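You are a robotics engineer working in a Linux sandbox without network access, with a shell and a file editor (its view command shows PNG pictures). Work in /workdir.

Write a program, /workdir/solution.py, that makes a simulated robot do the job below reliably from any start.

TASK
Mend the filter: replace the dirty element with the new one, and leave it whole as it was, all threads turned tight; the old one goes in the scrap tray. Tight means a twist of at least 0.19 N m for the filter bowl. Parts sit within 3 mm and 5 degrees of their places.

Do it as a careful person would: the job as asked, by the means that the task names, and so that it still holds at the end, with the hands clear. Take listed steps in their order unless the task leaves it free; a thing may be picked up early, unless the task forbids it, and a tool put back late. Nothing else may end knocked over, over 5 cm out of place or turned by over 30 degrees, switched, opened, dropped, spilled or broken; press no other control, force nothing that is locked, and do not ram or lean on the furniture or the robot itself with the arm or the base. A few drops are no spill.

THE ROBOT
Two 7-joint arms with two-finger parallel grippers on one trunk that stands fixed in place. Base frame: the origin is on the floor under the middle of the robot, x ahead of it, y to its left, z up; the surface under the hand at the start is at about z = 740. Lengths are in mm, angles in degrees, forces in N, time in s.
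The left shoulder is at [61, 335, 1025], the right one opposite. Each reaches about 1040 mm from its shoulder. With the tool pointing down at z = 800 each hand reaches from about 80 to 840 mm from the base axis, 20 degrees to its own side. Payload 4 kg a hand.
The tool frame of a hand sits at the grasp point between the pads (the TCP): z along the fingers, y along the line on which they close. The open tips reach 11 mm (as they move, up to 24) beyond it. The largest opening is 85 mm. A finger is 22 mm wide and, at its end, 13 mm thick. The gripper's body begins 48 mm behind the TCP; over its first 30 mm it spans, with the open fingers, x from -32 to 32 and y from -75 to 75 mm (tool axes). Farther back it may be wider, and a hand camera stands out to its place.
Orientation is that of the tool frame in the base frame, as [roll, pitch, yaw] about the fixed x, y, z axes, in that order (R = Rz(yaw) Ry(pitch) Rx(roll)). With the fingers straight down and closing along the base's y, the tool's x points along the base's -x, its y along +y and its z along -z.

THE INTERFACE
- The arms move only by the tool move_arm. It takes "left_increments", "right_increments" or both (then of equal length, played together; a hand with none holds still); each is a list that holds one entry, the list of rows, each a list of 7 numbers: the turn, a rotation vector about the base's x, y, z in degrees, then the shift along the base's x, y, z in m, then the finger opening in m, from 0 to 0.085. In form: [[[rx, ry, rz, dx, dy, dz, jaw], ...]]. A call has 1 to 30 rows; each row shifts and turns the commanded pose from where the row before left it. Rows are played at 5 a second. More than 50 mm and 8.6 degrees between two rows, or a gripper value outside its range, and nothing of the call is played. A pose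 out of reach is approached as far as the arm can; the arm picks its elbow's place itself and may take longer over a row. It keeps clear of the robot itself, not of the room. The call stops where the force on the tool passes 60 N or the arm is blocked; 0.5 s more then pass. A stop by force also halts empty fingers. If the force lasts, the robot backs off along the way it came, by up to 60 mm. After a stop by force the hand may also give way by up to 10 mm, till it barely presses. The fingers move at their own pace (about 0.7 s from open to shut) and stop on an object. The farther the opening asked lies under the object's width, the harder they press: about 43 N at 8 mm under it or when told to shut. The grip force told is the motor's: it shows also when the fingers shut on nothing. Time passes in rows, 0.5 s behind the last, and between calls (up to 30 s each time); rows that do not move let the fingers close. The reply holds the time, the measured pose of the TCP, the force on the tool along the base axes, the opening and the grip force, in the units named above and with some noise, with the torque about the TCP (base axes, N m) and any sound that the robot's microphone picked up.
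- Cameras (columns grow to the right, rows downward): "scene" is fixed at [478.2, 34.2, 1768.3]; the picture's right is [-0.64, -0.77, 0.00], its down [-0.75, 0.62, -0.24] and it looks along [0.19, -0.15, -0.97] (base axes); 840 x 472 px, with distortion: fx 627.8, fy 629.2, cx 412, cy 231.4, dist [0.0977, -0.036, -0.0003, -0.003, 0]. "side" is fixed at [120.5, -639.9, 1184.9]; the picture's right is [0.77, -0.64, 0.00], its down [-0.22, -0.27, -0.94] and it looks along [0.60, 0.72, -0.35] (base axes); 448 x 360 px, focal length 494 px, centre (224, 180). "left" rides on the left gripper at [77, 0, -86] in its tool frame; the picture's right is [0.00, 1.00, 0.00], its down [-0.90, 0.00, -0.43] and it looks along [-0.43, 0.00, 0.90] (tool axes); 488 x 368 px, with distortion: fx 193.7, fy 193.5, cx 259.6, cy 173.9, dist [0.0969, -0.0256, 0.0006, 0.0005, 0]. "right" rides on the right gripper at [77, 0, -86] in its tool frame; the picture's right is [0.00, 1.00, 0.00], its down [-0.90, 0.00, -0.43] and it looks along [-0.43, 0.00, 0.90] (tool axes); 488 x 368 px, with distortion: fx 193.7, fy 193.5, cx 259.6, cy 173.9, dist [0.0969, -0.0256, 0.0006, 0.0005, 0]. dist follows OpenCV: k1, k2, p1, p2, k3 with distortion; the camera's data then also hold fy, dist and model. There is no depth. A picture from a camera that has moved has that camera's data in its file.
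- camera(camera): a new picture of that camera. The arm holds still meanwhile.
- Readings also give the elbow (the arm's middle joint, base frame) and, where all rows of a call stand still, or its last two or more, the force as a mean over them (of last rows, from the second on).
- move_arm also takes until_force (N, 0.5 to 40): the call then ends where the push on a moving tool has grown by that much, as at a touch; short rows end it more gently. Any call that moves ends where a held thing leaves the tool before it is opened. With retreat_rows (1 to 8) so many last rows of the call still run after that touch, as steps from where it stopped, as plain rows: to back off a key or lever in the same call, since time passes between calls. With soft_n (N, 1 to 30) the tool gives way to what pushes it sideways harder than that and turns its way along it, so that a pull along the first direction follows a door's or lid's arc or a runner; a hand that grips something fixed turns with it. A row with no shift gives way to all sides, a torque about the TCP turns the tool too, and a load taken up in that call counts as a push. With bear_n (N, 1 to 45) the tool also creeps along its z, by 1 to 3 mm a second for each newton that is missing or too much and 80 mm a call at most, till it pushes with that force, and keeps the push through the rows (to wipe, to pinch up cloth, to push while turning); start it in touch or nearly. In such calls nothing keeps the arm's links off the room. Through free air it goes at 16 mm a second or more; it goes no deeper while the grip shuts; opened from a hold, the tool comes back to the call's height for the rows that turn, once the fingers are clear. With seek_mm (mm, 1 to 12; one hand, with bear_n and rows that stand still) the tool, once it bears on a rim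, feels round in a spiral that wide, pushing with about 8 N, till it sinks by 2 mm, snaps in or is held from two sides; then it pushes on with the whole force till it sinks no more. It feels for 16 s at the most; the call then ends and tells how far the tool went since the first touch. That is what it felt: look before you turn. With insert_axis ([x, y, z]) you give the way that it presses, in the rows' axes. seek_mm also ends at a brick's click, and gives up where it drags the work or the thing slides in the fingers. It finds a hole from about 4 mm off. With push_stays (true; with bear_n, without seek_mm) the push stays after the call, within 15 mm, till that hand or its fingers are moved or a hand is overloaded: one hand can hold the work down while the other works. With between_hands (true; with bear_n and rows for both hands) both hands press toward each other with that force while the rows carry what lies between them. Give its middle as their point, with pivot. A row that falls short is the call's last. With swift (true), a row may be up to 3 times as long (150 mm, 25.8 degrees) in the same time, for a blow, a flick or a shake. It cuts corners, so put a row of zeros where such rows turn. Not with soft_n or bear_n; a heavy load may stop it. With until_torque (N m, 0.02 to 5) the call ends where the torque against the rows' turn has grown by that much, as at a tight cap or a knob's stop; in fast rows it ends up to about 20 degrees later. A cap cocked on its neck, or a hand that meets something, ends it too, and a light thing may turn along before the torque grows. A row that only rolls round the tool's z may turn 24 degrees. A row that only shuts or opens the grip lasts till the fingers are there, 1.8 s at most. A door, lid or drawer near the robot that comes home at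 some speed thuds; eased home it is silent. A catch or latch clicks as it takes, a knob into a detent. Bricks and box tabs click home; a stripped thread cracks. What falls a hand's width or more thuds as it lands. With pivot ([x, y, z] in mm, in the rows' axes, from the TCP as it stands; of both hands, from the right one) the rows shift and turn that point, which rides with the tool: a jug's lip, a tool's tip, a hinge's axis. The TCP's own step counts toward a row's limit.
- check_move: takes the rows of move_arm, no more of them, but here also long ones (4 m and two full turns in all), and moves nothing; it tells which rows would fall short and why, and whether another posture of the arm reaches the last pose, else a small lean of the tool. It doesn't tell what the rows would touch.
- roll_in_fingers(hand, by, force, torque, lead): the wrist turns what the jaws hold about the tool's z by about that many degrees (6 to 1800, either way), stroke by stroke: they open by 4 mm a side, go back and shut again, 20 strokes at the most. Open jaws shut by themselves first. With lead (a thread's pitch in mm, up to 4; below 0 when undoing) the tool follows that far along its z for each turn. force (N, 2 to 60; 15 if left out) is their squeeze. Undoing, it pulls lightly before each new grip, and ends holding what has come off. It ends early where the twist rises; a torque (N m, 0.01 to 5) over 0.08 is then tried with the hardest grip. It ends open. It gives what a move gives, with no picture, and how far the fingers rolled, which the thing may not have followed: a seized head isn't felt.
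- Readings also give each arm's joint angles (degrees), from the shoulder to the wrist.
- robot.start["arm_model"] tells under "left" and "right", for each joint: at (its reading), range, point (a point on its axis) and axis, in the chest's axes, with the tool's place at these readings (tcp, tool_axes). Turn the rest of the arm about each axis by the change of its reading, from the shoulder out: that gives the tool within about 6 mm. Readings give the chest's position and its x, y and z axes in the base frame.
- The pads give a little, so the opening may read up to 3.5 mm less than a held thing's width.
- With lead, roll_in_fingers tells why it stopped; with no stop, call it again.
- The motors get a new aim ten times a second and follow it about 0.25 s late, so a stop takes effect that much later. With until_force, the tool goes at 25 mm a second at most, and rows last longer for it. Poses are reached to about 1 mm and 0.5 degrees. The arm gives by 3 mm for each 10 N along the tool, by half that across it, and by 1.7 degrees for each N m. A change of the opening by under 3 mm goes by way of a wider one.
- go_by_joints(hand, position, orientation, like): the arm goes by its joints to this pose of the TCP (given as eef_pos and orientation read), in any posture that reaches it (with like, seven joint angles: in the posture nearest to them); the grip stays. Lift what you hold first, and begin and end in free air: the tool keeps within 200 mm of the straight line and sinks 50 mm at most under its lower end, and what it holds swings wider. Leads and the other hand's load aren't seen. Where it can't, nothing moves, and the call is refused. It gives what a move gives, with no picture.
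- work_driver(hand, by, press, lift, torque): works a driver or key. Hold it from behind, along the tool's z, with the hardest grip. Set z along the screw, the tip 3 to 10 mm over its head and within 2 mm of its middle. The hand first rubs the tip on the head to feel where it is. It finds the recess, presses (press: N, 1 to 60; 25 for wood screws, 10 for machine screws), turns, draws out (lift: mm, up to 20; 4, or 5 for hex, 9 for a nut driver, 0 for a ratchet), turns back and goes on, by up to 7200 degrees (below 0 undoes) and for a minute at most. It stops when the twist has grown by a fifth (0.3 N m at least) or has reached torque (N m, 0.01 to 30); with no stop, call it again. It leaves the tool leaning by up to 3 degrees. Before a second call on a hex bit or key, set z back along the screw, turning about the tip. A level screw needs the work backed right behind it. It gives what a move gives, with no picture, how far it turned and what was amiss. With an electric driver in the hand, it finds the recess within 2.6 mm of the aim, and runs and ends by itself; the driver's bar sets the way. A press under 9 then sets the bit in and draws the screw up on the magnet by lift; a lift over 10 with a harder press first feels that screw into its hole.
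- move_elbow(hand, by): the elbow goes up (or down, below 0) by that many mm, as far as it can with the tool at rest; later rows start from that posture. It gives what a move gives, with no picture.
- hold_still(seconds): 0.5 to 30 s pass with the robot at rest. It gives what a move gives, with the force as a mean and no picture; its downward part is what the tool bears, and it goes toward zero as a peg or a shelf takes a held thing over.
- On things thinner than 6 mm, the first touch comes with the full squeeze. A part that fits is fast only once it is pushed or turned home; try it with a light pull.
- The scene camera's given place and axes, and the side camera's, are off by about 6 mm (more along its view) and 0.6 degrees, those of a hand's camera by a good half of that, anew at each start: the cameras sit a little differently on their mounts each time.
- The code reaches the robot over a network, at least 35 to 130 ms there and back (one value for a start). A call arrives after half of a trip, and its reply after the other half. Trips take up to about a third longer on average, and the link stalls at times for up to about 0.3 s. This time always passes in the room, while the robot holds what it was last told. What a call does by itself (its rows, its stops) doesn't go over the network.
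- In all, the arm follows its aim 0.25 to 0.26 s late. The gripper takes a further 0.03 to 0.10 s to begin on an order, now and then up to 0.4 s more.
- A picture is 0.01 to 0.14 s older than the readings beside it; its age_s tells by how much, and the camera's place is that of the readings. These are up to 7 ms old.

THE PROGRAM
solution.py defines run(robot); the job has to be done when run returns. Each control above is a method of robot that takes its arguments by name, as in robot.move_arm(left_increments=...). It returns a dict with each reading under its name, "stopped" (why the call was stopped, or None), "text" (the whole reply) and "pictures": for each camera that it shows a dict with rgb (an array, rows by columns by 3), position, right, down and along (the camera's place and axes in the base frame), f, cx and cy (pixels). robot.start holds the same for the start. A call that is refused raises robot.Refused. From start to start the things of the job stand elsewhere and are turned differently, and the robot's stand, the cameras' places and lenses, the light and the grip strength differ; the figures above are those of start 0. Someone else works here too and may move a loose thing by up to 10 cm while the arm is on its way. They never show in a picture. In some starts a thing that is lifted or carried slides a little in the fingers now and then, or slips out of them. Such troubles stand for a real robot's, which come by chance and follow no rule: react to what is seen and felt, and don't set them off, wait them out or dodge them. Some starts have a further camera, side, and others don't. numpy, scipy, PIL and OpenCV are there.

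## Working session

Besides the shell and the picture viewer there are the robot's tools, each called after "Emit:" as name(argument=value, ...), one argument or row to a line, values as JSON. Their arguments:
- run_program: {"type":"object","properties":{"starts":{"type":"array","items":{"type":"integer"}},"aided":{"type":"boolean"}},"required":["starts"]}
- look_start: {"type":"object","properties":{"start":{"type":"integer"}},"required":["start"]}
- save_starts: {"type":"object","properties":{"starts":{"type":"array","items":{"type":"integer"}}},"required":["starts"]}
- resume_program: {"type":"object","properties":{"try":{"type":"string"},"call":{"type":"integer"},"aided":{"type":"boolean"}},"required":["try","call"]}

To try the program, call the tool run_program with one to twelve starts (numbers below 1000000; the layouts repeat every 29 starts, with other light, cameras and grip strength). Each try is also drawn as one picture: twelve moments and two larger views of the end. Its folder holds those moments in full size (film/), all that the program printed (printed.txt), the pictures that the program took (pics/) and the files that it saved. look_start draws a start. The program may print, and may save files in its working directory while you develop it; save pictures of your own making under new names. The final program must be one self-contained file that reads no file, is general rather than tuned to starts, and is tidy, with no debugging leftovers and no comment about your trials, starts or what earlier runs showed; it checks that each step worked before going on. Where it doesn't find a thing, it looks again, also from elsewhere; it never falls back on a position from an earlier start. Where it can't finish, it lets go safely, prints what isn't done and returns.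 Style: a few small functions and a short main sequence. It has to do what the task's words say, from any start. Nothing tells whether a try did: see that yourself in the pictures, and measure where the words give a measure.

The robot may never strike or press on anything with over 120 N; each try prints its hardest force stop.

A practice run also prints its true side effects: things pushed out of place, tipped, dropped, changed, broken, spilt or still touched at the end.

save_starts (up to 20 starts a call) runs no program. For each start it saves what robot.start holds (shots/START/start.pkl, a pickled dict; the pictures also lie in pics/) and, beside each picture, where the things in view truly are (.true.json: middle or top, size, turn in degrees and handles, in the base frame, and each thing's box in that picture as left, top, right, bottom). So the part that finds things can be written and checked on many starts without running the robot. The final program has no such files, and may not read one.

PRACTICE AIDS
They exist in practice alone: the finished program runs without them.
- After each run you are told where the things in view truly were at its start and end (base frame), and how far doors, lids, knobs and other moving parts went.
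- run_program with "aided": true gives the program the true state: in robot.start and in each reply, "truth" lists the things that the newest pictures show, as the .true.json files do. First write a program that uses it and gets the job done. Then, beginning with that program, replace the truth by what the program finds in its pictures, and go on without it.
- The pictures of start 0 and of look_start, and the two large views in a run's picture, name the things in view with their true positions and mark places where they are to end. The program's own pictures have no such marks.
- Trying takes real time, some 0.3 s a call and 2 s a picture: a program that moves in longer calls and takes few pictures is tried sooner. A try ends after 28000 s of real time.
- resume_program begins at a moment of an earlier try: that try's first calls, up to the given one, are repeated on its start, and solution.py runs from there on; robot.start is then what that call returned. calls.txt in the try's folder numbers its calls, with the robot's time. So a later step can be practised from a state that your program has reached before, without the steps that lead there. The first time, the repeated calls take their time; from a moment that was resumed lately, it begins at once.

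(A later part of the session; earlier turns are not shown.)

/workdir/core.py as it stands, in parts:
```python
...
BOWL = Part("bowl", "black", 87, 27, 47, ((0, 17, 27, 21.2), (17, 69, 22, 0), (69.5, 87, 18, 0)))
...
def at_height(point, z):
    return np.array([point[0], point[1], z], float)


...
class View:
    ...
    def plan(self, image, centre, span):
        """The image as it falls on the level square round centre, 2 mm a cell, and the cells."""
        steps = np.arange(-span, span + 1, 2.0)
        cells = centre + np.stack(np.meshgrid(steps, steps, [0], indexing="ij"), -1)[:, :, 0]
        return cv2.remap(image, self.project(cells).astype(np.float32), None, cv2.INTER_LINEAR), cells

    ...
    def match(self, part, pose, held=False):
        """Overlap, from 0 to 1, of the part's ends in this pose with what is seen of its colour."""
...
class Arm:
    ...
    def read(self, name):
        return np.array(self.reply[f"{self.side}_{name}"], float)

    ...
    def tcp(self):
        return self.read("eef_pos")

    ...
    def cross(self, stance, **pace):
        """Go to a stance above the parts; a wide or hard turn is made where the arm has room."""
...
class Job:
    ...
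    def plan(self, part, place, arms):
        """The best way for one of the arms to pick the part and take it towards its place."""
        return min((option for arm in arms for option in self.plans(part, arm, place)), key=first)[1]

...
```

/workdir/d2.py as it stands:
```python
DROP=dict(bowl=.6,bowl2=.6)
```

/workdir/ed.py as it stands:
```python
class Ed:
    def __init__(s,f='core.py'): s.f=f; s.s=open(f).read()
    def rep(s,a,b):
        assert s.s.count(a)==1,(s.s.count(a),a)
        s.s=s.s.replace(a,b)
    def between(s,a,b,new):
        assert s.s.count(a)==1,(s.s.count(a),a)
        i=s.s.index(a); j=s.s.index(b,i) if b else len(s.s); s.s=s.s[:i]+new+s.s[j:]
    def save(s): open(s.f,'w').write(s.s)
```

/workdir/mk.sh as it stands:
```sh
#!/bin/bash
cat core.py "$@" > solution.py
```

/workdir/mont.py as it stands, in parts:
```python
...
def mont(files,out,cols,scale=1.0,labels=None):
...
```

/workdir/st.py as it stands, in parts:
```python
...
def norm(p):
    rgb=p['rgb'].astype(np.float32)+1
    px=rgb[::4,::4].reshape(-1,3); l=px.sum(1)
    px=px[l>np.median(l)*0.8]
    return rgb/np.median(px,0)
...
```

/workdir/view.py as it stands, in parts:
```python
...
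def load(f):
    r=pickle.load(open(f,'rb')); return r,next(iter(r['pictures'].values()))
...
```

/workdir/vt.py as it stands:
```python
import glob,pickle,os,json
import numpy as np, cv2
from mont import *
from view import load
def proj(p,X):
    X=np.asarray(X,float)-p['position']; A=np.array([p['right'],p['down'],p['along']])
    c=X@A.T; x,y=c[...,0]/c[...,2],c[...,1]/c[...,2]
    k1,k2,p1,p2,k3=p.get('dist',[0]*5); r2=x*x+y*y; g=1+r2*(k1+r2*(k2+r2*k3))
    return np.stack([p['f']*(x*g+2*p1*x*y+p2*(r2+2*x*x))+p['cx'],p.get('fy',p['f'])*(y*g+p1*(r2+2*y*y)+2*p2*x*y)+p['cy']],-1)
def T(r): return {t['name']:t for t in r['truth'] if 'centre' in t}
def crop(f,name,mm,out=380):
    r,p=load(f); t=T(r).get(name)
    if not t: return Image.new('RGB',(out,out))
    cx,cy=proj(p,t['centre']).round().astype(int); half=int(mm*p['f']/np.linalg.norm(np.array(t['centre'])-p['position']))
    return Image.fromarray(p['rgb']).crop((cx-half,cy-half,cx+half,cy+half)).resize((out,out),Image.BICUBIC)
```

```bash
cd /workdir && python3 - <<'E'
from ed import Ed
e=Ed()
e.rep('''        self.origin = None  # stance in which it was taken
''','''        self.haven = None   # stance over a safe place to set it down
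''')
e.rep('''Set whatever is held down where it was taken from, then release it.''','''Set down whatever is held in a safe place, then release it.''')
e.rep('''self.cross(self.origin._replace(tcp=at_height(self.origin.tcp, self.tcp[2]))''','''self.cross(self.haven._replace(tcp=at_height(self.haven.tcp, self.tcp[2]))''')
e.rep('arm.grip, arm.origin = plan.grip','arm.grip, arm.haven = plan.grip')
e.rep('arm.grip, arm.origin = Pose','arm.grip, arm.haven = Pose')
e.rep('''cannot be held over its place")
''','''cannot be held over its place")
        arm.haven = arm.stance
''')
e.save()
E
grep -B14 -A14 "does not lift" runs/019_start19/log.txt | grep -vE "pic [0-9]" | sed -E 's/ j=\[.*\] el=[-0-9]+//' | cut -c1-170
```

```text
#271 r t=504.3 n=3 p=[535.5,-40.1,900.3] F=[0.0,-0.7,0.1] Mz=0.03 w=85.5 
  > spot  bowl  420 -> [534.4 -40.8 785.4 t0 h0]  s=0.80 TRUE [535. -40. 830.] t0 err [-0.6 -0.8 -1.1] cpu 4.3
  > plan bowl on_filter  -> (0.00 right [0.0 0.0 47.0 t180 h0] <534 -41 832 y-63 l-0> on_filter )  cpu 1.9
#273 r t=512.1 n=3 p=[533.8,-38.9,909.5] F=[0.2,-0.1,-0.1] Mz=-0.01 w=85.5 
#274 r t=513.7 n=5 p=[534.4,-40.1,917.8] F=[0.2,-0.3,0.0] Mz=0.0 w=85.5 
  > spot  bowl  170 -> [535.8 -41.7 784.4 t0 h0]  s=0.76 TRUE [535. -40. 830.] t0 err [ 0.8 -1.7 -2.1] cpu 2.1
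  > plan bowl on_filter  -> (0.00 right [0.0 0.0 47.0 t180 h0] <536 -42 831 y-63 l-0> on_filter )  cpu 1.1
  > approach bowl on_filter -> (0.00 right [0.0 0.0 47.0 t180 h0] <536 -42 831 y-63 l-0> on_filter )  cpu 33.0
#276 r t=518.3 n=3 p=[535.1,-40.6,917.6] F=[1.0,0.6,0.0] Mz=-0.02 w=72.4 
#277 r t=523.3 n=22 p=[535.7,-41.0,831.3] F=[0.9,0.4,-0.2] Mz=0.0 w=72.4 
#278 r t=524.7 n=2 p=[535.5,-41.1,831.4] F=[0.8,-0.4,0.7] Mz=-0.05 w=52.2 
#279 r t=526.0 n=2 p=[535.5,-41.1,831.2] F=[0.8,0.5,-0.3] Mz=-0.04 w=52.2 stopped in row 2 (right hand): the force on the tool changed by as much as 
!! TROUBLE pick the bowl does not lift
#280 r t=527.0 n=18 p=[535.5,-41.1,831.2] F=[-0.2,-0.5,1.4] Mz=-0.01 w=52.2 stopped in row 2 (right hand): the force on the tool changed by as much as 
#281 r t=528.2 n=2 p=[535.5,-41.1,831.2] F=[-0.3,-0.5,0.2] Mz=0.01 w=74.4 
#282 r t=529.6 n=4 p=[534.5,-41.7,899.6] F=[0.0,0.1,0.4] Mz=0.03 w=74.4 
#283 r t=530.8 n=2 p=[534.5,-41.6,899.7] F=[-0.4,0.9,0.3] Mz=0.0 w=85.3 
  > spot  bowl  170 -> [535.6 -41.4 785.2 t0 h0]  s=0.77 TRUE [535. -40. 830.] t0 err [ 0.6 -1.4 -1.3] cpu 2.5
  > plan bowl on_filter  -> (0.00 right [0.0 0.0 47.0 t180 h0] <536 -41 832 y-63 l-0> on_filter )  cpu 2.1
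#285 r t=536.9 n=3 p=[532.7,-41.5,917.7] F=[0.0,0.6,0.2] Mz=0.01 w=85.3 
  > spot  bowl  170 -> [535.6 -41.0 784.9 t0 h0]  s=0.76 TRUE [535. -40. 830.] t0 err [ 0.6 -1.  -1.6] cpu 2.5
  > plan bowl on_filter  -> (0.00 right [0.0 0.0 47.0 t180 h0] <536 -41 832 y-63 l-0> on_filter )  cpu 1.1
  > approach bowl on_filter -> (0.00 right [0.0 0.0 47.0 t180 h0] <536 -41 832 y-63 l-0> on_filter )  cpu 5.8
#287 r t=542.0 n=3 p=[533.2,-41.7,917.9] F=[-0.9,-1.1,0.1] Mz=0.0 w=72.4 
#288 r t=543.2 n=3 p=[535.6,-40.9,918.4] F=[0.0,-0.1,0.5] Mz=-0.01 w=72.4 
```

```bash
cd /workdir && python3 - <<'E'
from ed import Ed
e=Ed()
e.rep('''                    set_down = False
''','''                    set_down = part is BOWL  # an element that only fell into place is set down anew
''')
e.save()
E
./mk.sh dbg.py d2.py && python3 -c "import solution"
```

```text
(no output)
```

Emit:
run_program(
  starts=[17,21,22,27,28,7],
  aided=true,
)

```text
start 17: the program ran to its end; ended at 407 s after 199 calls; force stops 0; side effects: none; picture: runs/020_start17/film.png
truly, at the start (base frame, mm): new element middle [419.0, 43.0, 771.0], turned 29.0 degrees; filter bowl middle [535.0, -40.0, 824.0], turned -90.0 degrees; dirty element middle [535.0, -40.0, 811.0], turned -90.0 degrees; scrap tray top [545.0, 200.0, 744.0], turned -90.0 degrees; scrap tray middle [545.0, 200.0, 757.0], turned -90.0 degrees
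truly, at the end (base frame, mm): new element middle [535.0, -40.0, 811.0], turned 39.0 degrees; filter bowl middle [971.0, -360.0, 767.0], turned -8.0 degrees; dirty element middle [534.0, 202.0, 775.0], turned -97.0 degrees; scrap tray top [545.0, 200.0, 744.0], turned -90.0 degrees; blue vee block middle [415.0, -660.0, 755.0], turned -84.0 degrees; scrap tray middle [545.0, 200.0, 757.0], turned -90.0 degrees; blue vee block middle [490.0, -660.0, 755.0], turned -94.0 degrees; blue vee block middle [415.0, -760.0, 755.0], turned -99.0 degrees; blue vee block middle [490.0, -760.0, 755.0], turned -78.0 degrees
drop bowl; #78 part slipped out of fing; drop bowl2; #139 part slipped out of fing; #197 bowl is not in sight; Not done: put bowl on (the bowl is not in sight)
calls 199 pics 31 t 406.5 el 358 j2 10 cpu 83

start 21: the program ran to its end; ended at 375 s after 198 calls; force stops 0; side effects: none; picture: runs/020_start21/film.png
truly, at the start (base frame, mm): new element middle [532.0, -238.0, 771.0], turned -124.0 degrees; filter bowl middle [535.0, -40.0, 824.0], turned -90.0 degrees; dirty element middle [535.0, -40.0, 811.0], turned -90.0 degrees; scrap tray top [545.0, 200.0, 744.0], turned -90.0 degrees; scrap tray middle [545.0, 200.0, 757.0], turned -90.0 degrees; leaflet middle [758.0, -175.0, 873.0], turned -80.0 degrees
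truly, at the end (base frame, mm): new element middle [535.0, -40.0, 811.0], turned -120.0 degrees; filter bowl middle [535.0, -40.0, 824.0], turned -24.0 degrees; dirty element middle [534.0, 212.0, 775.0], turned -96.0 degrees; scrap tray top [545.0, 200.0, 744.0], turned -90.0 degrees; blue vee block middle [415.0, -660.0, 755.0], turned -84.0 degrees; scrap tray middle [545.0, 200.0, 757.0], turned -90.0 degrees; blue vee block middle [490.0, -660.0, 755.0], turned -94.0 degrees; blue vee block middle [415.0, -760.0, 755.0], turned -99.0 degrees; blue vee block middle [490.0, -760.0, 755.0], turned -78.0 degrees
drop bowl; #68 part slipped out of fing; calls 198 pics 21 t 375.0 el 365 j2 10 cpu 45

start 22: the program ran to its end; ended at 452 s after 227 calls; force stops 0; side effects: none; picture: runs/020_start22/film.png
truly, at the start (base frame, mm): new element middle [671.0, -226.0, 771.0], turned -121.0 degrees; filter bowl middle [685.0, -40.0, 824.0], turned -90.0 degrees; dirty element middle [685.0, -40.0, 811.0], turned -90.0 degrees; scrap tray top [695.0, 200.0, 744.0], turned -90.0 degrees; scrap tray middle [695.0, 200.0, 757.0], turned -90.0 degrees; blue vee block middle [565.0, -660.0, 755.0], turned -84.0 degrees; blue vee block middle [565.0, -760.0, 755.0], turned -99.0 degrees
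truly, at the end (base frame, mm): new element middle [685.0, -40.0, 811.0], turned -126.0 degrees; filter bowl middle [685.0, -40.0, 824.0], turned -11.0 degrees; dirty element middle [684.0, 203.0, 775.0], turned -87.0 degrees; scrap tray top [695.0, 200.0, 744.0], turned -90.0 degrees; blue vee block middle [565.0, -660.0, 755.0], turned -84.0 degrees; blue vee block middle [640.0, -660.0, 755.0], turned -94.0 degrees; scrap tray middle [695.0, 200.0, 757.0], turned -90.0 degrees; blue vee block middle [565.0, -760.0, 755.0], turned -99.0 degrees; blue vee block middle [640.0, -760.0, 755.0], turned -78.0 degrees
drop bowl2; #141 part slipped out of fing; calls 227 pics 26 t 452.0 el 359 j2 10 cpu 48

start 27: the program ran to its end; ended at 369 s after 195 calls; force stops 0; side effects: none; picture: runs/020_start27/film.png
truly, at the start (base frame, mm): new element middle [526.0, -219.0, 771.0], turned 29.0 degrees; filter bowl middle [585.0, -40.0, 824.0], turned -90.0 degrees; dirty element middle [585.0, -40.0, 811.0], turned -90.0 degrees; scrap tray top [595.0, 200.0, 744.0], turned -90.0 degrees; scrap tray middle [595.0, 200.0, 757.0], turned -90.0 degrees
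truly, at the end (base frame, mm): new element middle [585.0, -41.0, 811.0], turned 29.0 degrees; filter bowl middle [585.0, -40.0, 824.0], turned -53.0 degrees; dirty element middle [582.0, 205.0, 775.0], turned -78.0 degrees; scrap tray top [595.0, 200.0, 744.0], turned -90.0 degrees; blue vee block middle [465.0, -660.0, 755.0], turned -84.0 degrees; scrap tray middle [595.0, 200.0, 757.0], turned -90.0 degrees; blue vee block middle [540.0, -660.0, 755.0], turned -94.0 degrees; blue vee block middle [465.0, -760.0, 755.0], turned -99.0 degrees; blue vee block middle [540.0, -760.0, 755.0], turned -78.0 degrees
drop bowl2; #129 part slipped out of fing; calls 195 pics 22 t 368.6 el 356 j2 10 cpu 41

start 28: the program ran to its end; ended at 484 s after 236 calls; force stops 0; side effects: none; picture: runs/020_start28/film.png
truly, at the start (base frame, mm): new element middle [570.0, -235.0, 771.0], turned 80.0 degrees; filter bowl middle [585.0, -40.0, 824.0], turned -90.0 degrees; dirty element middle [585.0, -40.0, 811.0], turned -90.0 degrees; scrap tray top [595.0, 200.0, 744.0], turned -90.0 degrees; scrap tray middle [595.0, 200.0, 757.0], turned -90.0 degrees
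truly, at the end (base frame, mm): new element middle [585.0, -40.0, 811.0], turned 82.0 degrees; filter bowl middle [585.0, -40.0, 824.0], turned -7.0 degrees; dirty element middle [593.0, 197.0, 775.0], turned -84.0 degrees; scrap tray top [595.0, 200.0, 744.0], turned -90.0 degrees; blue vee block middle [465.0, -660.0, 755.0], turned -84.0 degrees; scrap tray middle [595.0, 200.0, 757.0], turned -90.0 degrees; blue vee block middle [540.0, -660.0, 755.0], turned -94.0 degrees; blue vee block middle [465.0, -760.0, 755.0], turned -99.0 degrees; blue vee block middle [540.0, -760.0, 755.0], turned -78.0 degrees
drop bowl2; #135 part slipped out of fing; calls 236 pics 29 t 484.3 el 352 j2 10 cpu 62

start 7: the program ran to its end; ended at 274 s after 125 calls; force stops 0; side effects: af bowl broken; picture: runs/020_start7/film.png
truly, at the start (base frame, mm): new element middle [479.0, -115.0, 771.0], turned 71.0 degrees; filter bowl middle [585.0, -40.0, 824.0], turned -90.0 degrees; dirty element middle [585.0, -40.0, 811.0], turned -90.0 degrees; scrap tray top [595.0, 200.0, 744.0], turned -90.0 degrees; scrap tray middle [595.0, 200.0, 757.0], turned -90.0 degrees
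truly, at the end (base frame, mm): new element middle [474.0, -113.0, 771.0], turned 62.0 degrees; filter bowl middle [5456.0, -3005.0, -60004.0], turned -98.0 degrees; dirty element middle [585.0, -40.0, 811.0], turned -90.0 degrees; scrap tray top [595.0, 200.0, 744.0], turned -90.0 degrees; blue vee block middle [465.0, -660.0, 755.0], turned -84.0 degrees; scrap tray middle [595.0, 200.0, 757.0], turned -90.0 degrees; blue vee block middle [540.0, -660.0, 755.0], turned -94.0 degrees; blue vee block middle [465.0, -760.0, 755.0], turned -99.0 degrees; blue vee block middle [540.0, -760.0, 755.0], turned -78.0 degrees
drop bowl; #71 part slipped out of fing; Not done: take bowl off, scrap dirty element, seat new element, put bowl on (the bowl is not in sight)
calls 125 pics 19 t 273.8 el 327 j2 9 cpu 57
```

```bash
cd /workdir && ./mk.sh dbg.py && python3 -c "import solution" && rm -f runs/019_start17/snap_[1-9][0-9][0-9]_*
```

```text
(no output)
```

Emit:
run_program(
  starts=[87,88,89,90,91,92,93,94,95,96,97,98],
  aided=true,
)

```text
start 87: the program ran to its end; ended at 387 s after 192 calls; force stops 0; side effects: none; picture: runs/021_start87/film.png
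truly, at the start (base frame, mm): new element middle [577.0, -261.0, 771.0], turned -91.0 degrees; filter bowl middle [685.0, -40.0, 824.0], turned -90.0 degrees; dirty element middle [685.0, -40.0, 811.0], turned -90.0 degrees; scrap tray top [695.0, 200.0, 744.0], turned -90.0 degrees; scrap tray middle [695.0, 200.0, 757.0], turned -90.0 degrees
truly, at the end (base frame, mm): new element middle [685.0, -41.0, 811.0], turned -90.0 degrees; filter bowl middle [685.0, -40.0, 824.0], turned -41.0 degrees; dirty element middle [697.0, 212.0, 775.0], turned -86.0 degrees; scrap tray top [695.0, 200.0, 744.0], turned -90.0 degrees; blue vee block middle [565.0, -660.0, 755.0], turned -84.0 degrees; blue vee block middle [640.0, -660.0, 755.0], turned -94.0 degrees; scrap tray middle [695.0, 200.0, 757.0], turned -90.0 degrees; blue vee block middle [565.0, -760.0, 755.0], turned -99.0 degrees; blue vee block middle [640.0, -760.0, 755.0], turned -78.0 degrees
calls 192 pics 18 t 386.5 el 349 j2 10 cpu 36

start 88: the program ran to its end; ended at 385 s after 193 calls; force stops 0; side effects: none; picture: runs/021_start88/film.png
truly, at the start (base frame, mm): new element middle [568.0, -145.0, 771.0], turned 159.0 degrees; filter bowl middle [635.0, -40.0, 824.0], turned -90.0 degrees; dirty element middle [635.0, -40.0, 811.0], turned -90.0 degrees; scrap tray top [645.0, 200.0, 744.0], turned -90.0 degrees; scrap tray middle [645.0, 200.0, 757.0], turned -90.0 degrees
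truly, at the end (base frame, mm): new element middle [635.0, -41.0, 811.0], turned 165.0 degrees; filter bowl middle [635.0, -40.0, 824.0], turned -58.0 degrees; dirty element middle [649.0, 206.0, 775.0], turned -84.0 degrees; scrap tray top [645.0, 200.0, 744.0], turned -90.0 degrees; blue vee block middle [515.0, -660.0, 755.0], turned -84.0 degrees; scrap tray middle [645.0, 200.0, 757.0], turned -90.0 degrees; blue vee block middle [590.0, -660.0, 755.0], turned -94.0 degrees; blue vee block middle [515.0, -760.0, 755.0], turned -99.0 degrees; blue vee block middle [590.0, -760.0, 755.0], turned -78.0 degrees
calls 193 pics 18 t 385.0 el 373 j2 10 cpu 38

start 89: the program ran to its end; ended at 436 s after 233 calls; force stops 0; side effects: none; picture: runs/021_start89/film.png
truly, at the start (base frame, mm): new element middle [678.0, -101.0, 771.0], turned -71.0 degrees; filter bowl middle [585.0, -40.0, 824.0], turned -90.0 degrees; dirty element middle [585.0, -40.0, 811.0], turned -90.0 degrees; scrap tray top [595.0, 200.0, 744.0], turned -90.0 degrees; scrap tray middle [595.0, 200.0, 757.0], turned -90.0 degrees; leaflet middle [860.0, -35.0, 873.0], turned -84.0 degrees
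truly, at the end (base frame, mm): new element middle [585.0, -40.0, 811.0], turned -77.0 degrees; filter bowl middle [585.0, -40.0, 824.0], turned -39.0 degrees; dirty element middle [609.0, 185.0, 759.0], turned -34.0 degrees; scrap tray top [596.0, 200.0, 744.0], turned -90.0 degrees; blue vee block middle [465.0, -660.0, 755.0], turned -84.0 degrees; scrap tray middle [596.0, 200.0, 757.0], turned -90.0 degrees; blue vee block middle [540.0, -660.0, 755.0], turned -94.0 degrees; blue vee block middle [465.0, -760.0, 755.0], turned -99.0 degrees; blue vee block middle [540.0, -760.0, 755.0], turned -78.0 degrees
#100 part slipped out of fing; calls 233 pics 23 t 435.9 el 352 j2 10 cpu 49

start 90: the program ran to its end; ended at 358 s after 190 calls; force stops 0; side effects: none; picture: runs/021_start90/film.png
truly, at the start (base frame, mm): new element middle [537.0, 145.0, 771.0], turned -43.0 degrees; filter bowl middle [535.0, 60.0, 824.0], turned -90.0 degrees; dirty element middle [535.0, 60.0, 811.0], turned -90.0 degrees; scrap tray top [545.0, 300.0, 744.0], turned -90.0 degrees; scrap tray middle [545.0, 300.0, 757.0], turned -90.0 degrees
truly, at the end (base frame, mm): new element middle [535.0, 60.0, 811.0], turned -36.0 degrees; filter bowl middle [535.0, 60.0, 824.0], turned -45.0 degrees; dirty element middle [531.0, 300.0, 775.0], turned -94.0 degrees; scrap tray top [545.0, 300.0, 744.0], turned -90.0 degrees; blue vee block middle [415.0, -560.0, 755.0], turned -84.0 degrees; blue vee block middle [490.0, -560.0, 755.0], turned -94.0 degrees; scrap tray middle [545.0, 300.0, 757.0], turned -90.0 degrees; blue vee block middle [415.0, -660.0, 755.0], turned -99.0 degrees; blue vee block middle [490.0, -660.0, 755.0], turned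 -78.0 degrees
calls 190 pics 19 t 358.4 el 345 j2 9 cpu 38

start 91: the program ran to its end; ended at 403 s after 214 calls; force stops 0; side effects: none; picture: runs/021_start91/film.png
truly, at the start (base frame, mm): new element middle [637.0, -134.0, 771.0], turned -27.0 degrees; filter bowl middle [585.0, -40.0, 824.0], turned -90.0 degrees; dirty element middle [585.0, -40.0, 811.0], turned -90.0 degrees; scrap tray top [595.0, 200.0, 744.0], turned -90.0 degrees; scrap tray middle [595.0, 200.0, 757.0], turned -90.0 degrees
truly, at the end (base frame, mm): new element middle [585.0, -41.0, 811.0], turned -35.0 degrees; filter bowl middle [585.0, -40.0, 824.0], turned -44.0 degrees; dirty element middle [594.0, 189.0, 775.0], turned -81.0 degrees; blue vee block middle [465.0, -660.0, 755.0], turned -84.0 degrees; scrap tray middle [595.0, 200.0, 757.0], turned -90.0 degrees; blue vee block middle [540.0, -660.0, 755.0], turned -94.0 degrees; blue vee block middle [465.0, -760.0, 755.0], turned -99.0 degrees; blue vee block middle [540.0, -760.0, 755.0], turned -78.0 degrees
#100 part slipped out of fing; calls 214 pics 22 t 403.0 el 363 j2 10 cpu 42

start 92: the program ran to its end; ended at 375 s after 202 calls; force stops 0; side effects: none; picture: runs/021_start92/film.png
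truly, at the start (base frame, mm): new element middle [573.0, -132.0, 771.0], turned 66.0 degrees; filter bowl middle [585.0, -40.0, 824.0], turned -90.0 degrees; dirty element middle [585.0, -40.0, 811.0], turned -90.0 degrees; scrap tray top [595.0, 200.0, 744.0], turned -90.0 degrees; scrap tray middle [595.0, 200.0, 757.0], turned -90.0 degrees
truly, at the end (base frame, mm): new element middle [585.0, -40.0, 811.0], turned 73.0 degrees; filter bowl middle [585.0, -40.0, 824.0], turned -45.0 degrees; dirty element middle [594.0, 207.0, 775.0], turned -82.0 degrees; scrap tray top [595.0, 200.0, 744.0], turned -90.0 degrees; blue vee block middle [465.0, -660.0, 755.0], turned -84.0 degrees; scrap tray middle [595.0, 200.0, 757.0], turned -90.0 degrees; blue vee block middle [540.0, -660.0, 755.0], turned -94.0 degrees; blue vee block middle [465.0, -760.0, 755.0], turned -99.0 degrees; blue vee block middle [540.0, -760.0, 755.0], turned -78.0 degrees
calls 202 pics 18 t 374.5 el 367 j2 10 cpu 34

start 93: the program ran to its end; ended at 366 s after 193 calls; force stops 0; side effects: none; picture: runs/021_start93/film.png
truly, at the start (base frame, mm): new element middle [511.0, -182.0, 771.0], turned 12.0 degrees; filter bowl middle [585.0, 10.0, 824.0], turned -90.0 degrees; dirty element middle [585.0, 10.0, 811.0], turned -90.0 degrees; scrap tray top [595.0, 250.0, 744.0], turned -90.0 degrees; scrap tray middle [595.0, 250.0, 757.0], turned -90.0 degrees; leaflet middle [857.0, -30.0, 873.0], turned -76.0 degrees
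truly, at the end (base frame, mm): new element middle [585.0, 10.0, 811.0], turned 14.0 degrees; filter bowl middle [585.0, 10.0, 824.0], turned -43.0 degrees; dirty element middle [595.0, 259.0, 775.0], turned -96.0 degrees; scrap tray top [595.0, 250.0, 744.0], turned -90.0 degrees; blue vee block middle [465.0, -610.0, 755.0], turned -84.0 degrees; blue vee block middle [540.0, -610.0, 755.0], turned -94.0 degrees; scrap tray middle [595.0, 250.0, 757.0], turned -90.0 degrees; blue vee block middle [465.0, -710.0, 755.0], turned -99.0 degrees; blue vee block middle [540.0, -710.0, 755.0], turned -78.0 degrees
calls 193 pics 19 t 365.5 el 357 j2 9 cpu 40

start 94: the program ran to its end; ended at 352 s after 185 calls; force stops 0; side effects: none; picture: runs/021_start94/film.png
truly, at the start (base frame, mm): new element middle [479.0, -115.0, 771.0], turned 71.0 degrees; filter bowl middle [585.0, -40.0, 824.0], turned -90.0 degrees; dirty element middle [585.0, -40.0, 811.0], turned -90.0 degrees; scrap tray top [595.0, 200.0, 744.0], turned -90.0 degrees; scrap tray middle [595.0, 200.0, 757.0], turned -90.0 degrees
truly, at the end (base frame, mm): new element middle [585.0, -40.0, 811.0], turned 67.0 degrees; filter bowl middle [585.0, -40.0, 824.0], turned -41.0 degrees; dirty element middle [597.0, 203.0, 775.0], turned -83.0 degrees; scrap tray top [595.0, 200.0, 744.0], turned -90.0 degrees; blue vee block middle [465.0, -660.0, 755.0], turned -84.0 degrees; scrap tray middle [595.0, 200.0, 757.0], turned -90.0 degrees; blue vee block middle [540.0, -660.0, 755.0], turned -94.0 degrees; blue vee block middle [465.0, -760.0, 755.0], turned -99.0 degrees; blue vee block middle [540.0, -760.0, 755.0], turned -78.0 degrees
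calls 185 pics 18 t 351.8 el 368 j2 10 cpu 35

start 95: the program ran to its end; ended at 445 s after 225 calls; force stops 0; side effects: none; picture: runs/021_start95/film.png
truly, at the start (base frame, mm): new element middle [647.0, -58.0, 771.0], turned -87.0 degrees; filter bowl middle [535.0, 60.0, 824.0], turned -90.0 degrees; dirty element middle [535.0, 60.0, 811.0], turned -90.0 degrees; scrap tray top [545.0, 300.0, 744.0], turned -90.0 degrees; scrap tray middle [545.0, 300.0, 757.0], turned -90.0 degrees
truly, at the end (base frame, mm): new element middle [535.0, 60.0, 811.0], turned -85.0 degrees; filter bowl middle [535.0, 60.0, 824.0], turned 27.0 degrees; dirty element middle [555.0, 308.0, 775.0], turned -99.0 degrees; scrap tray top [545.0, 300.0, 744.0], turned -90.0 degrees; blue vee block middle [415.0, -560.0, 755.0], turned -84.0 degrees; blue vee block middle [490.0, -560.0, 755.0], turned -94.0 degrees; scrap tray middle [545.0, 300.0, 757.0], turned -90.0 degrees; blue vee block middle [415.0, -660.0, 755.0], turned -99.0 degrees; blue vee block middle [490.0, -660.0, 755.0], turned -78.0 degrees
#132 part slipped out of fing; calls 225 pics 25 t 444.8 el 351 j2 9 cpu 59

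start 96: the program ran to its end; ended at 349 s after 190 calls; force stops 0; side effects: none; picture: runs/021_start96/film.png
truly, at the start (base frame, mm): new element middle [522.0, -220.0, 771.0], turned -151.0 degrees; filter bowl middle [585.0, -40.0, 824.0], turned -90.0 degrees; dirty element middle [585.0, -40.0, 811.0], turned -90.0 degrees; scrap tray top [595.0, 200.0, 744.0], turned -90.0 degrees; scrap tray middle [595.0, 200.0, 757.0], turned -90.0 degrees
truly, at the end (base frame, mm): new element middle [585.0, -40.0, 811.0], turned -152.0 degrees; filter bowl middle [585.0, -40.0, 824.0], turned -56.0 degrees; dirty element middle [602.0, 195.0, 775.0], turned -84.0 degrees; scrap tray top [595.0, 200.0, 744.0], turned -90.0 degrees; blue vee block middle [465.0, -660.0, 755.0], turned -84.0 degrees; scrap tray middle [595.0, 200.0, 757.0], turned -90.0 degrees; blue vee block middle [540.0, -660.0, 755.0], turned -94.0 degrees; blue vee block middle [465.0, -760.0, 755.0], turned -99.0 degrees; blue vee block middle [540.0, -760.0, 755.0], turned -78.0 degrees
calls 190 pics 19 t 348.8 el 348 j2 9 cpu 33

start 97: the program ran to its end; ended at 366 s after 188 calls; force stops 0; side effects: none; picture: runs/021_start97/film.png
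truly, at the start (base frame, mm): new element middle [430.0, -280.0, 771.0], turned -153.0 degrees; filter bowl middle [535.0, -40.0, 824.0], turned -90.0 degrees; dirty element middle [535.0, -40.0, 811.0], turned -90.0 degrees; scrap tray top [545.0, 200.0, 744.0], turned -90.0 degrees; scrap tray middle [545.0, 200.0, 757.0], turned -90.0 degrees; leaflet middle [803.0, 83.0, 873.0], turned -97.0 degrees
truly, at the end (base frame, mm): new element middle [535.0, -40.0, 811.0], turned -147.0 degrees; filter bowl middle [535.0, -40.0, 824.0], turned -36.0 degrees; dirty element middle [537.0, 203.0, 775.0], turned -97.0 degrees; scrap tray top [545.0, 200.0, 744.0], turned -90.0 degrees; blue vee block middle [415.0, -660.0, 755.0], turned -84.0 degrees; scrap tray middle [545.0, 200.0, 757.0], turned -90.0 degrees; blue vee block middle [490.0, -660.0, 755.0], turned -94.0 degrees; blue vee block middle [415.0, -760.0, 755.0], turned -99.0 degrees; blue vee block middle [490.0, -760.0, 755.0], turned -78.0 degrees
calls 188 pics 18 t 366.1 el 357 j2 10 cpu 36

start 98: the program ran to its end; ended at 359 s after 191 calls; force stops 0; side effects: none; picture: runs/021_start98/film.png
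truly, at the start (base frame, mm): new element middle [422.0, -52.0, 771.0], turned -158.0 degrees; filter bowl middle [585.0, 10.0, 824.0], turned -90.0 degrees; dirty element middle [585.0, 10.0, 811.0], turned -90.0 degrees; scrap tray top [595.0, 250.0, 744.0], turned -90.0 degrees; scrap tray middle [595.0, 250.0, 757.0], turned -90.0 degrees; leaflet middle [875.0, 149.0, 873.0], turned -87.0 degrees
truly, at the end (base frame, mm): new element middle [585.0, 10.0, 811.0], turned -158.0 degrees; filter bowl middle [585.0, 10.0, 824.0], turned -52.0 degrees; dirty element middle [604.0, 236.0, 775.0], turned -84.0 degrees; scrap tray top [595.0, 250.0, 744.0], turned -90.0 degrees; blue vee block middle [465.0, -610.0, 755.0], turned -84.0 degrees; blue vee block middle [540.0, -610.0, 755.0], turned -94.0 degrees; scrap tray middle [595.0, 250.0, 757.0], turned -90.0 degrees; blue vee block middle [465.0, -710.0, 755.0], turned -99.0 degrees; blue vee block middle [540.0, -710.0, 755.0], turned -78.0 degrees
calls 191 pics 19 t 359.4 el 357 j2 10 cpu 36
```

```bash
cd /workdir && cat > slips.py <<'E'
import glob,re,sys
for f in sorted(glob.glob(sys.argv[1]+'/log.txt')):
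    L=open(f).read().split('\n')
    for i,l in enumerate(L):
        if 'TROUBLE' in l and ('slipped' in l or 'hangs' in l) and not any('SABOT' in x for x in L[max(0,i-3):i]):
            j=max(k for k in range(i) if '> pick' in L[k] or '> unscrew' in L[k])
            print(f[5:-8],l[11:60]); 
            for m in L[j-1:i]:
                if 'pic ' not in m: print('    ',re.sub(r' (Mz|j)=\S+| el=\S+','',m)[:125])
            sp=[x for x in L[i:i+12] if '> spot' in x]
            if sp: print('    ',sp[0][:130])
E
python3 slips.py 'runs/021*'; grep -h "> watch" runs/021*/log.txt | sed -E 's/.*watch ([a-z]+).*depth ([0-9.]+).*/\1 \2/' | sort | awk '{a[$1]=a[$1]" "int($2)} END{for(k in a) print k, a[k]}'
```

```text
021_start89 put the part slipped out of the fingers
     #97 l t=184.3 n=2 p=[583.7,-43.2,832.4] F=[-0.7,-0.1,0.4] w=30.7 
       > pick dirty element (0.00 left [0.0 0.0 42.0 t180 h0] <584 -42 825 y59 l-0> in_tray ) -> None  cpu 0.0
     #98 l t=186.1 n=6 p=[583.5,-42.2,883.7] F=[0.5,0.2,0.0] w=30.7 
       > watch dirty element ->  [584.9 -39.9 839.8 t1 h-121] depth 43.9 TRUE t0 err [-0.3 -0.1  1.8] cpu 0.4
     #100 l t=188.6 n=7 p=[596.9,156.6,884.4] F=[-0.8,-1.9,0.1] w=0.2 
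       > spot  dirty element  170 -> [668.3 55.0 755.5 t90 h159]  s=0.81 TRUE [638.  68. 756.] t90 err [ 1.3 -2.  -0.5] cpu 0.7
021_start91 put the part slipped out of the fingers
     #97 l t=185.3 n=2 p=[585.0,-41.4,831.0] F=[-2.4,2.0,-1.2] w=30.8 
       > pick dirty element (0.00 left [0.0 0.0 42.0 t180 h0] <584 -42 824 y59 l-0> in_tray ) -> None  cpu 0.0
     #98 l t=187.2 n=6 p=[584.4,-42.1,885.3] F=[1.0,0.2,-0.1] w=30.8 
       > watch dirty element ->  [584.8 -41.3 841.8 t0 h-108] depth 43.5 TRUE t0 err [-0.3 -0.5  0.8] cpu 0.5
     #100 l t=189.9 n=7 p=[593.6,156.8,884.8] F=[-0.2,0.3,-0.3] w=0.0 
       > spot  dirty element  170 -> None  s=0.00 TRUE [592.  92. 771.] t0 cpu 0.8
021_start95 put the part slipped out of the fingers
     #131 r t=255.3 n=2 p=[475.0,-119.0,795.3] F=[0.5,0.4,-1.0] w=52.1 
       > pick bowl (0.00 right [0.0 0.0 47.0 t180 h0] <475 -118 787 y-67 l-0> on_filter ) -> None  cpu 0.0
     #132 r t=257.7 n=10 p=[474.7,-119.9,903.2] F=[-0.5,-0.2,0.1] w=0.0 stopped in row 10 (right hand): the held thing left the to
       > spot  bowl  170 -> [485.4 -101.7 767.0 t90 h50]  s=0.87 TRUE [514. -70. 767.] t91 err [-0.4  1.4  0. ] cpu 2.9
new  37 37 37 38 38 38 38 39 39 39 39 39 40 40 40 40 40 40 40 40 41 41 42 42
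dirty  41 41 41 41 41 42 42 43 43 43 43 43 43 43 44 44 44 44 44 44 44 44 45 46 46 46 46
bowl  40 41 41 41 41 41 41 42 42 42 42 42 42 42 42 42 43 43 43 43 43 43 43 43 43 43 43 43 44 44 44 44 44 44 44 44 44 45 45 45 45 45 46 46 47 50 51 52 52 52 52 53 54
```

```bash
cd /workdir && for d in runs/021_*; do echo -n "$(basename $d): "; grep -B16 "> screw_down" $d/log.txt | awk '/torque grew/{f=1} f&&/Mz=/{for(i=1;i<=NF;i++) if($i ~ /^Mz=/) printf "%s ", substr($i,4)}'; echo; done; grep -h "> spot" runs/021*/log.txt | sed -E 's/.*spot +([a-z]+).* ([0-9]+) -> (None|\[).* s=([0-9.]+).*/\1 \2 \3 \4/' | sort | awk '{k=$1" "$2" "$3; a[k]=a[k]" "substr($4,3)} END{for(k in a) print k":", a[k]}' | sort
```

```text
021_start87: -0.25 0.27 0.27 0.37 0.36 0.89 0.02 -0.01 0.01 
021_start88: -0.3 0.33 0.34 0.26 0.31 0.39 0.95 0.0 -0.05 -0.03 
021_start89: -0.28 0.34 0.3 0.36 0.41 0.74 0.0 0.02 0.0 
021_start90: -0.26 0.31 0.28 0.35 0.33 0.81 0.03 0.02 0.01 
021_start91: -0.3 0.3 0.32 0.31 0.36 0.31 0.14 0.67 0.02 0.0 -0.03 
021_start92: -0.29 0.32 0.33 0.34 0.38 0.58 0.02 0.02 -0.02 
021_start93: -0.29 0.31 0.31 0.31 0.35 1.06 0.01 0.02 0.0 
021_start94: -0.3 0.33 0.33 0.32 0.71 -0.01 0.0 0.01 
021_start95: -0.28 0.27 0.34 0.33 0.54 -0.01 0.02 -0.01 
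021_start96: -0.3 0.33 0.32 0.41 0.32 0.83 0.01 0.01 -0.01 
021_start97: -0.31 0.29 0.31 0.34 0.58 0.01 0.0 0.03 
021_start98: -0.29 0.29 0.31 0.3 0.58 0.01 0.01 0.03 
bowl 170 [:  68 73 73 73 74 75 75 75 75 75 76 76 76 76 76 76 76 76 76 77 77 77 77 78 78 79 79 80 81 81 81 82 82 82 83 83 84 84 84 86 87
dirty 170 None:  00 52
dirty 170 [:  71 73 81 81 81 81 81 82 82 82 82 82 82 82 82 82 83 83 83 83 83 84 84 84 84 84 84 85
dirty 420 [:  84
new 130 None:  00 00 04 10 10 13 20 25 59
new 130 [:  83 84 84 88 89
new 170 [:  80 80 83 83 83 83 84 84 84 85 85 86 86 89 91 91 92 92 92 92 93 93 93 94
new 420 [:  84 87 88 89 89 89 89 89 89 89 90 90
```

```bash
cd /workdir && grep -B1 -E "spot  dirty element  170 -> None  s=0.52|spot  bowl.* s=0.68|spot  dirty.* s=0.71" runs/021*/log.txt | cut -c1-170
```

```text
runs/021_start89/log.txt-#126 pic 13 left
runs/021_start89/log.txt:  > spot  dirty element  170 -> None  s=0.52 TRUE [609. 185. 759.] t90 cpu 1.0
--
runs/021_start89/log.txt-#143 pic 15 left
runs/021_start89/log.txt:  > spot  dirty element  170 -> [627.2 211.5 755.5 t90 h-124]  s=0.71 TRUE [609. 185. 759.] t90 err [ 0.9  0.8 -3.5] cpu 1.6
--
runs/021_start93/log.txt-#82 pic 6 left
runs/021_start93/log.txt:  > spot  bowl  170 -> [487.3 121.3 740.0 t0 h0]  s=0.68 TRUE [488. 120. 783.] t0 err [-0.7  1.3  0.5] cpu 3.8
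```

```bash
cd /workdir && python3 - <<'E'
from hs import *
fs=['runs/021_start89/snap_13_left_x.pkl','runs/021_start89/snap_15_left_x.pkl','runs/021_start93/snap_06_left_x.pkl']
mont([Image.fromarray(load(f)[1]['rgb']) for f in fs],'v/a.png',3,1,['a','b','c'])
E
sed -n '/^#126 pic/,/^#160 /p' runs/021_start89/log.txt | grep -E "^  >|pic" | cut -c1-150
```

```text
#126 pic 13 left
  > spot  dirty element  170 -> None  s=0.52 TRUE [609. 185. 759.] t90 cpu 1.0
  > put dirty element in_tray  -> None  cpu 3.1
  > plan dirty element in_tray  -> (0.11 left [42.0 0.0 12.5 t90 h180] <601 222 772 y57 l0> in_tray )  cpu 0.3
#139 pic 14 left
  > spot  dirty element  170 -> [627.3 210.8 755.5 t90 h-123]  s=0.73 TRUE [609. 185. 759.] t90 err [ 1.2 -0.1 -3.5] cpu 1.4
  > plan dirty element in_tray  -> (68.61 left [42.0 0.0 12.5 t90 h180] <616 194 768 y57 l0> in_tray )  cpu 0.4
#143 pic 15 left
  > spot  dirty element  170 -> [627.2 211.5 755.5 t90 h-124]  s=0.71 TRUE [609. 185. 759.] t90 err [ 0.9  0.8 -3.5] cpu 1.6
  > plan dirty element in_tray  -> (8.26 left [42.0 0.0 12.5 t90 h180] <616 195 768 y56 l0> in_tray )  cpu 0.3
  > approach dirty element in_tray -> (8.26 left [42.0 0.0 12.5 t90 h180] <616 195 768 y56 l0> in_tray )  cpu 4.2
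  > plan new element on_filter  -> (1.52 right [0.0 0.0 42.0 t180 h0] <685 -110 782 y-15 l-0> on_filter )  cpu 2.0
#153 pic 16 right
  > spot  new element  170 -> [679.3 -101.7 740.0 t0 h0]  s=0.93 TRUE [ 678. -101.  771.] t0 err [ 1.3 -0.7  0. ] cpu 1.5
  > plan new element on_filter  -> (0.30 right [0.0 0.0 42.0 t180 h0] <679 -102 782 y-14 l-0> on_filter )  cpu 0.9
  > approach new element on_filter -> (0.30 right [0.0 0.0 42.0 t180 h0] <679 -102 782 y-14 l-0> on_filter )  cpu 4.6
  > pick new element (0.30 right [0.0 0.0 42.0 t180 h0] <679 -102 782 y-14 l-0> on_filter ) -> None  cpu 0.0
#160 pic 17 right
```

View /workdir/v/a.png

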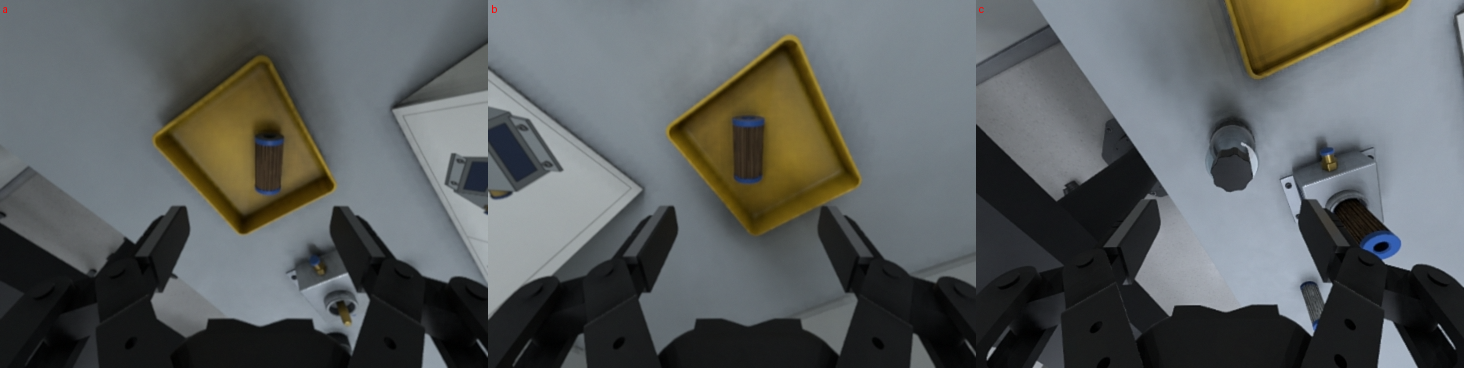

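```bash
cd /workdir && python3 - <<'E'
from hs import *
import re
for d in sorted(glob.glob('runs/01[6-9]*')+glob.glob('runs/02*')):
    L=open(d+'/log.txt').read()
    prev={}; out=[]
    ev={}
    last=None
    for l in L.split('\n'):
        m=re.match(r'#(\d+) pic (\d+) ',l)
        if m and int(m[2])<60:
            f=glob.glob(f'{d}/snap_{int(m[2]):02d}_*')
            if not f: continue
            r=pickle.load(open(f[0],'rb'))
            for t in r.get('truth',[]):
                if 'centre' not in t: continue
                c=np.array(t['centre']); n=t['name']
                if 'vee' in n: continue
                if n in prev and not ev.get(n) and np.linalg.norm(c-prev[n])>25: out.append(f"{n.split()[-1] if 'elem' not in n else n.split()[0]}@{m[2]}:{np.linalg.norm(c-prev[n]):.0f}")
                prev[n]=c; 
            ev={k:v for k,v in ev.items() if v==2}
        m=re.match(r'  > (pick|unscrew) ?(\w*)',l)
        if m: ev[{'bowl':'filter bowl','':'filter bowl','new':'new element','dirty':'dirty element'}[m[2]]]=2
        if re.match(r'  > put |!! TROUBLE',l): ev={k:1 for k in ev}
    if out: print(d[5:],out)
E
```

```text
Traceback (most recent call last):
  File "<stdin>", line 22, in <module>
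KeyError: 'left'
```

```bash
cd /workdir && cat > moved.py <<'E'
from hs import *
import re
for d in sorted(sum((glob.glob(g) for g in sys.argv[1:]),[])):
    L=open(d+'/log.txt').read()
    prev={}; out=[]; ev={}
    for l in L.split('\n'):
        m=re.match(r'#(\d+) pic (\d+) ',l)
        if m and int(m[2])<60:
            f=glob.glob(f'{d}/snap_{int(m[2]):02d}_*')
            if not f: continue
            r=pickle.load(open(f[0],'rb'))
            for t in r.get('truth',[]):
                if 'centre' not in t: continue
                c=np.array(t['centre']); n=t['name']
                if 'vee' in n: continue
                if n in prev and not ev.get(n) and np.linalg.norm(c-prev[n])>25: out.append(f"{n.split()[-1] if 'elem' not in n else n.split()[0]}@{m[2]}:{np.linalg.norm(c-prev[n]):.0f}")
                prev[n]=c
                if ev.get(n)==1: ev[n]=0
        m=re.match(r'  > (pick|unscrew) ?(\w*)',l)
        if m: ev[{'new':'new element','dirty':'dirty element'}.get(m[2],'filter bowl')]=2
        if re.match(r'  > put |!! TROUBLE',l): ev={k:min(v,1) for k,v in ev.items()}
    if out: print(d[5:],*out,end=' | ')
E
python3 moved.py 'runs/01[6-9]*' 'runs/02*'
```

```text
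016_start11 dirty@10:60 dirty@11:232 dirty@13:98 new@15:103 new@16:177 new@17:34 new@18:27 bowl@19:84 | 016_start14 dirty@8:57 dirty@9:234 dirty@11:94 new@13:100 new@14:83 new@16:58 | 016_start23 dirty@8:58 dirty@9:228 dirty@10:97 new@12:100 new@13:132 new@14:58 | 016_start3 dirty@8:26 dirty@9:26 dirty@11:59 dirty@12:234 dirty@14:97 new@16:103 new@17:84 new@19:70 | 016_start4 dirty@8:58 dirty@9:239 dirty@10:97 new@12:100 new@13:106 new@14:40 | 016_start5 dirty@8:60 dirty@9:233 dirty@10:99 new@12:100 new@13:95 new@14:59 | 017_start0 dirty@8:58 dirty@9:164 dirty@12:115 dirty@13:84 dirty@14:126 dirty@16:115 dirty@18:99 dirty@20:101 dirty@21:172 dirty@22:95 new@24:101 new@25:122 new@27:120 new@28:316 new@29:100 new@31:101 new@32:148 new@33:60 | 017_start1 dirty@8:61 dirty@9:245 new@12:101 new@13:190 | 017_start2 dirty@19:58 dirty@20:292 new@23:101 new@24:126 | 017_start6 dirty@8:61 dirty@9:254 new@11:100 new@12:165 new@14:116 new@15:44 new@16:104 new@18:100 new@19:142 new@20:60 | 017_start7 dirty@8:57 dirty@9:161 dirty@11:100 dirty@12:108 dirty@13:96 new@15:102 new@16:136 new@18:117 new@19:121 new@20:98 new@22:101 new@23:144 new@24:32 new@25:26 | 017_start8 dirty@8:56 dirty@9:233 new@11:101 new@12:127 | 018_start2 dirty@15:62 | 018_start9 dirty@11:58 | 019_start19 bowl@32:35 | 020_start17 bowl@18:34 | 021_start98 bowl@15:66 | 
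```

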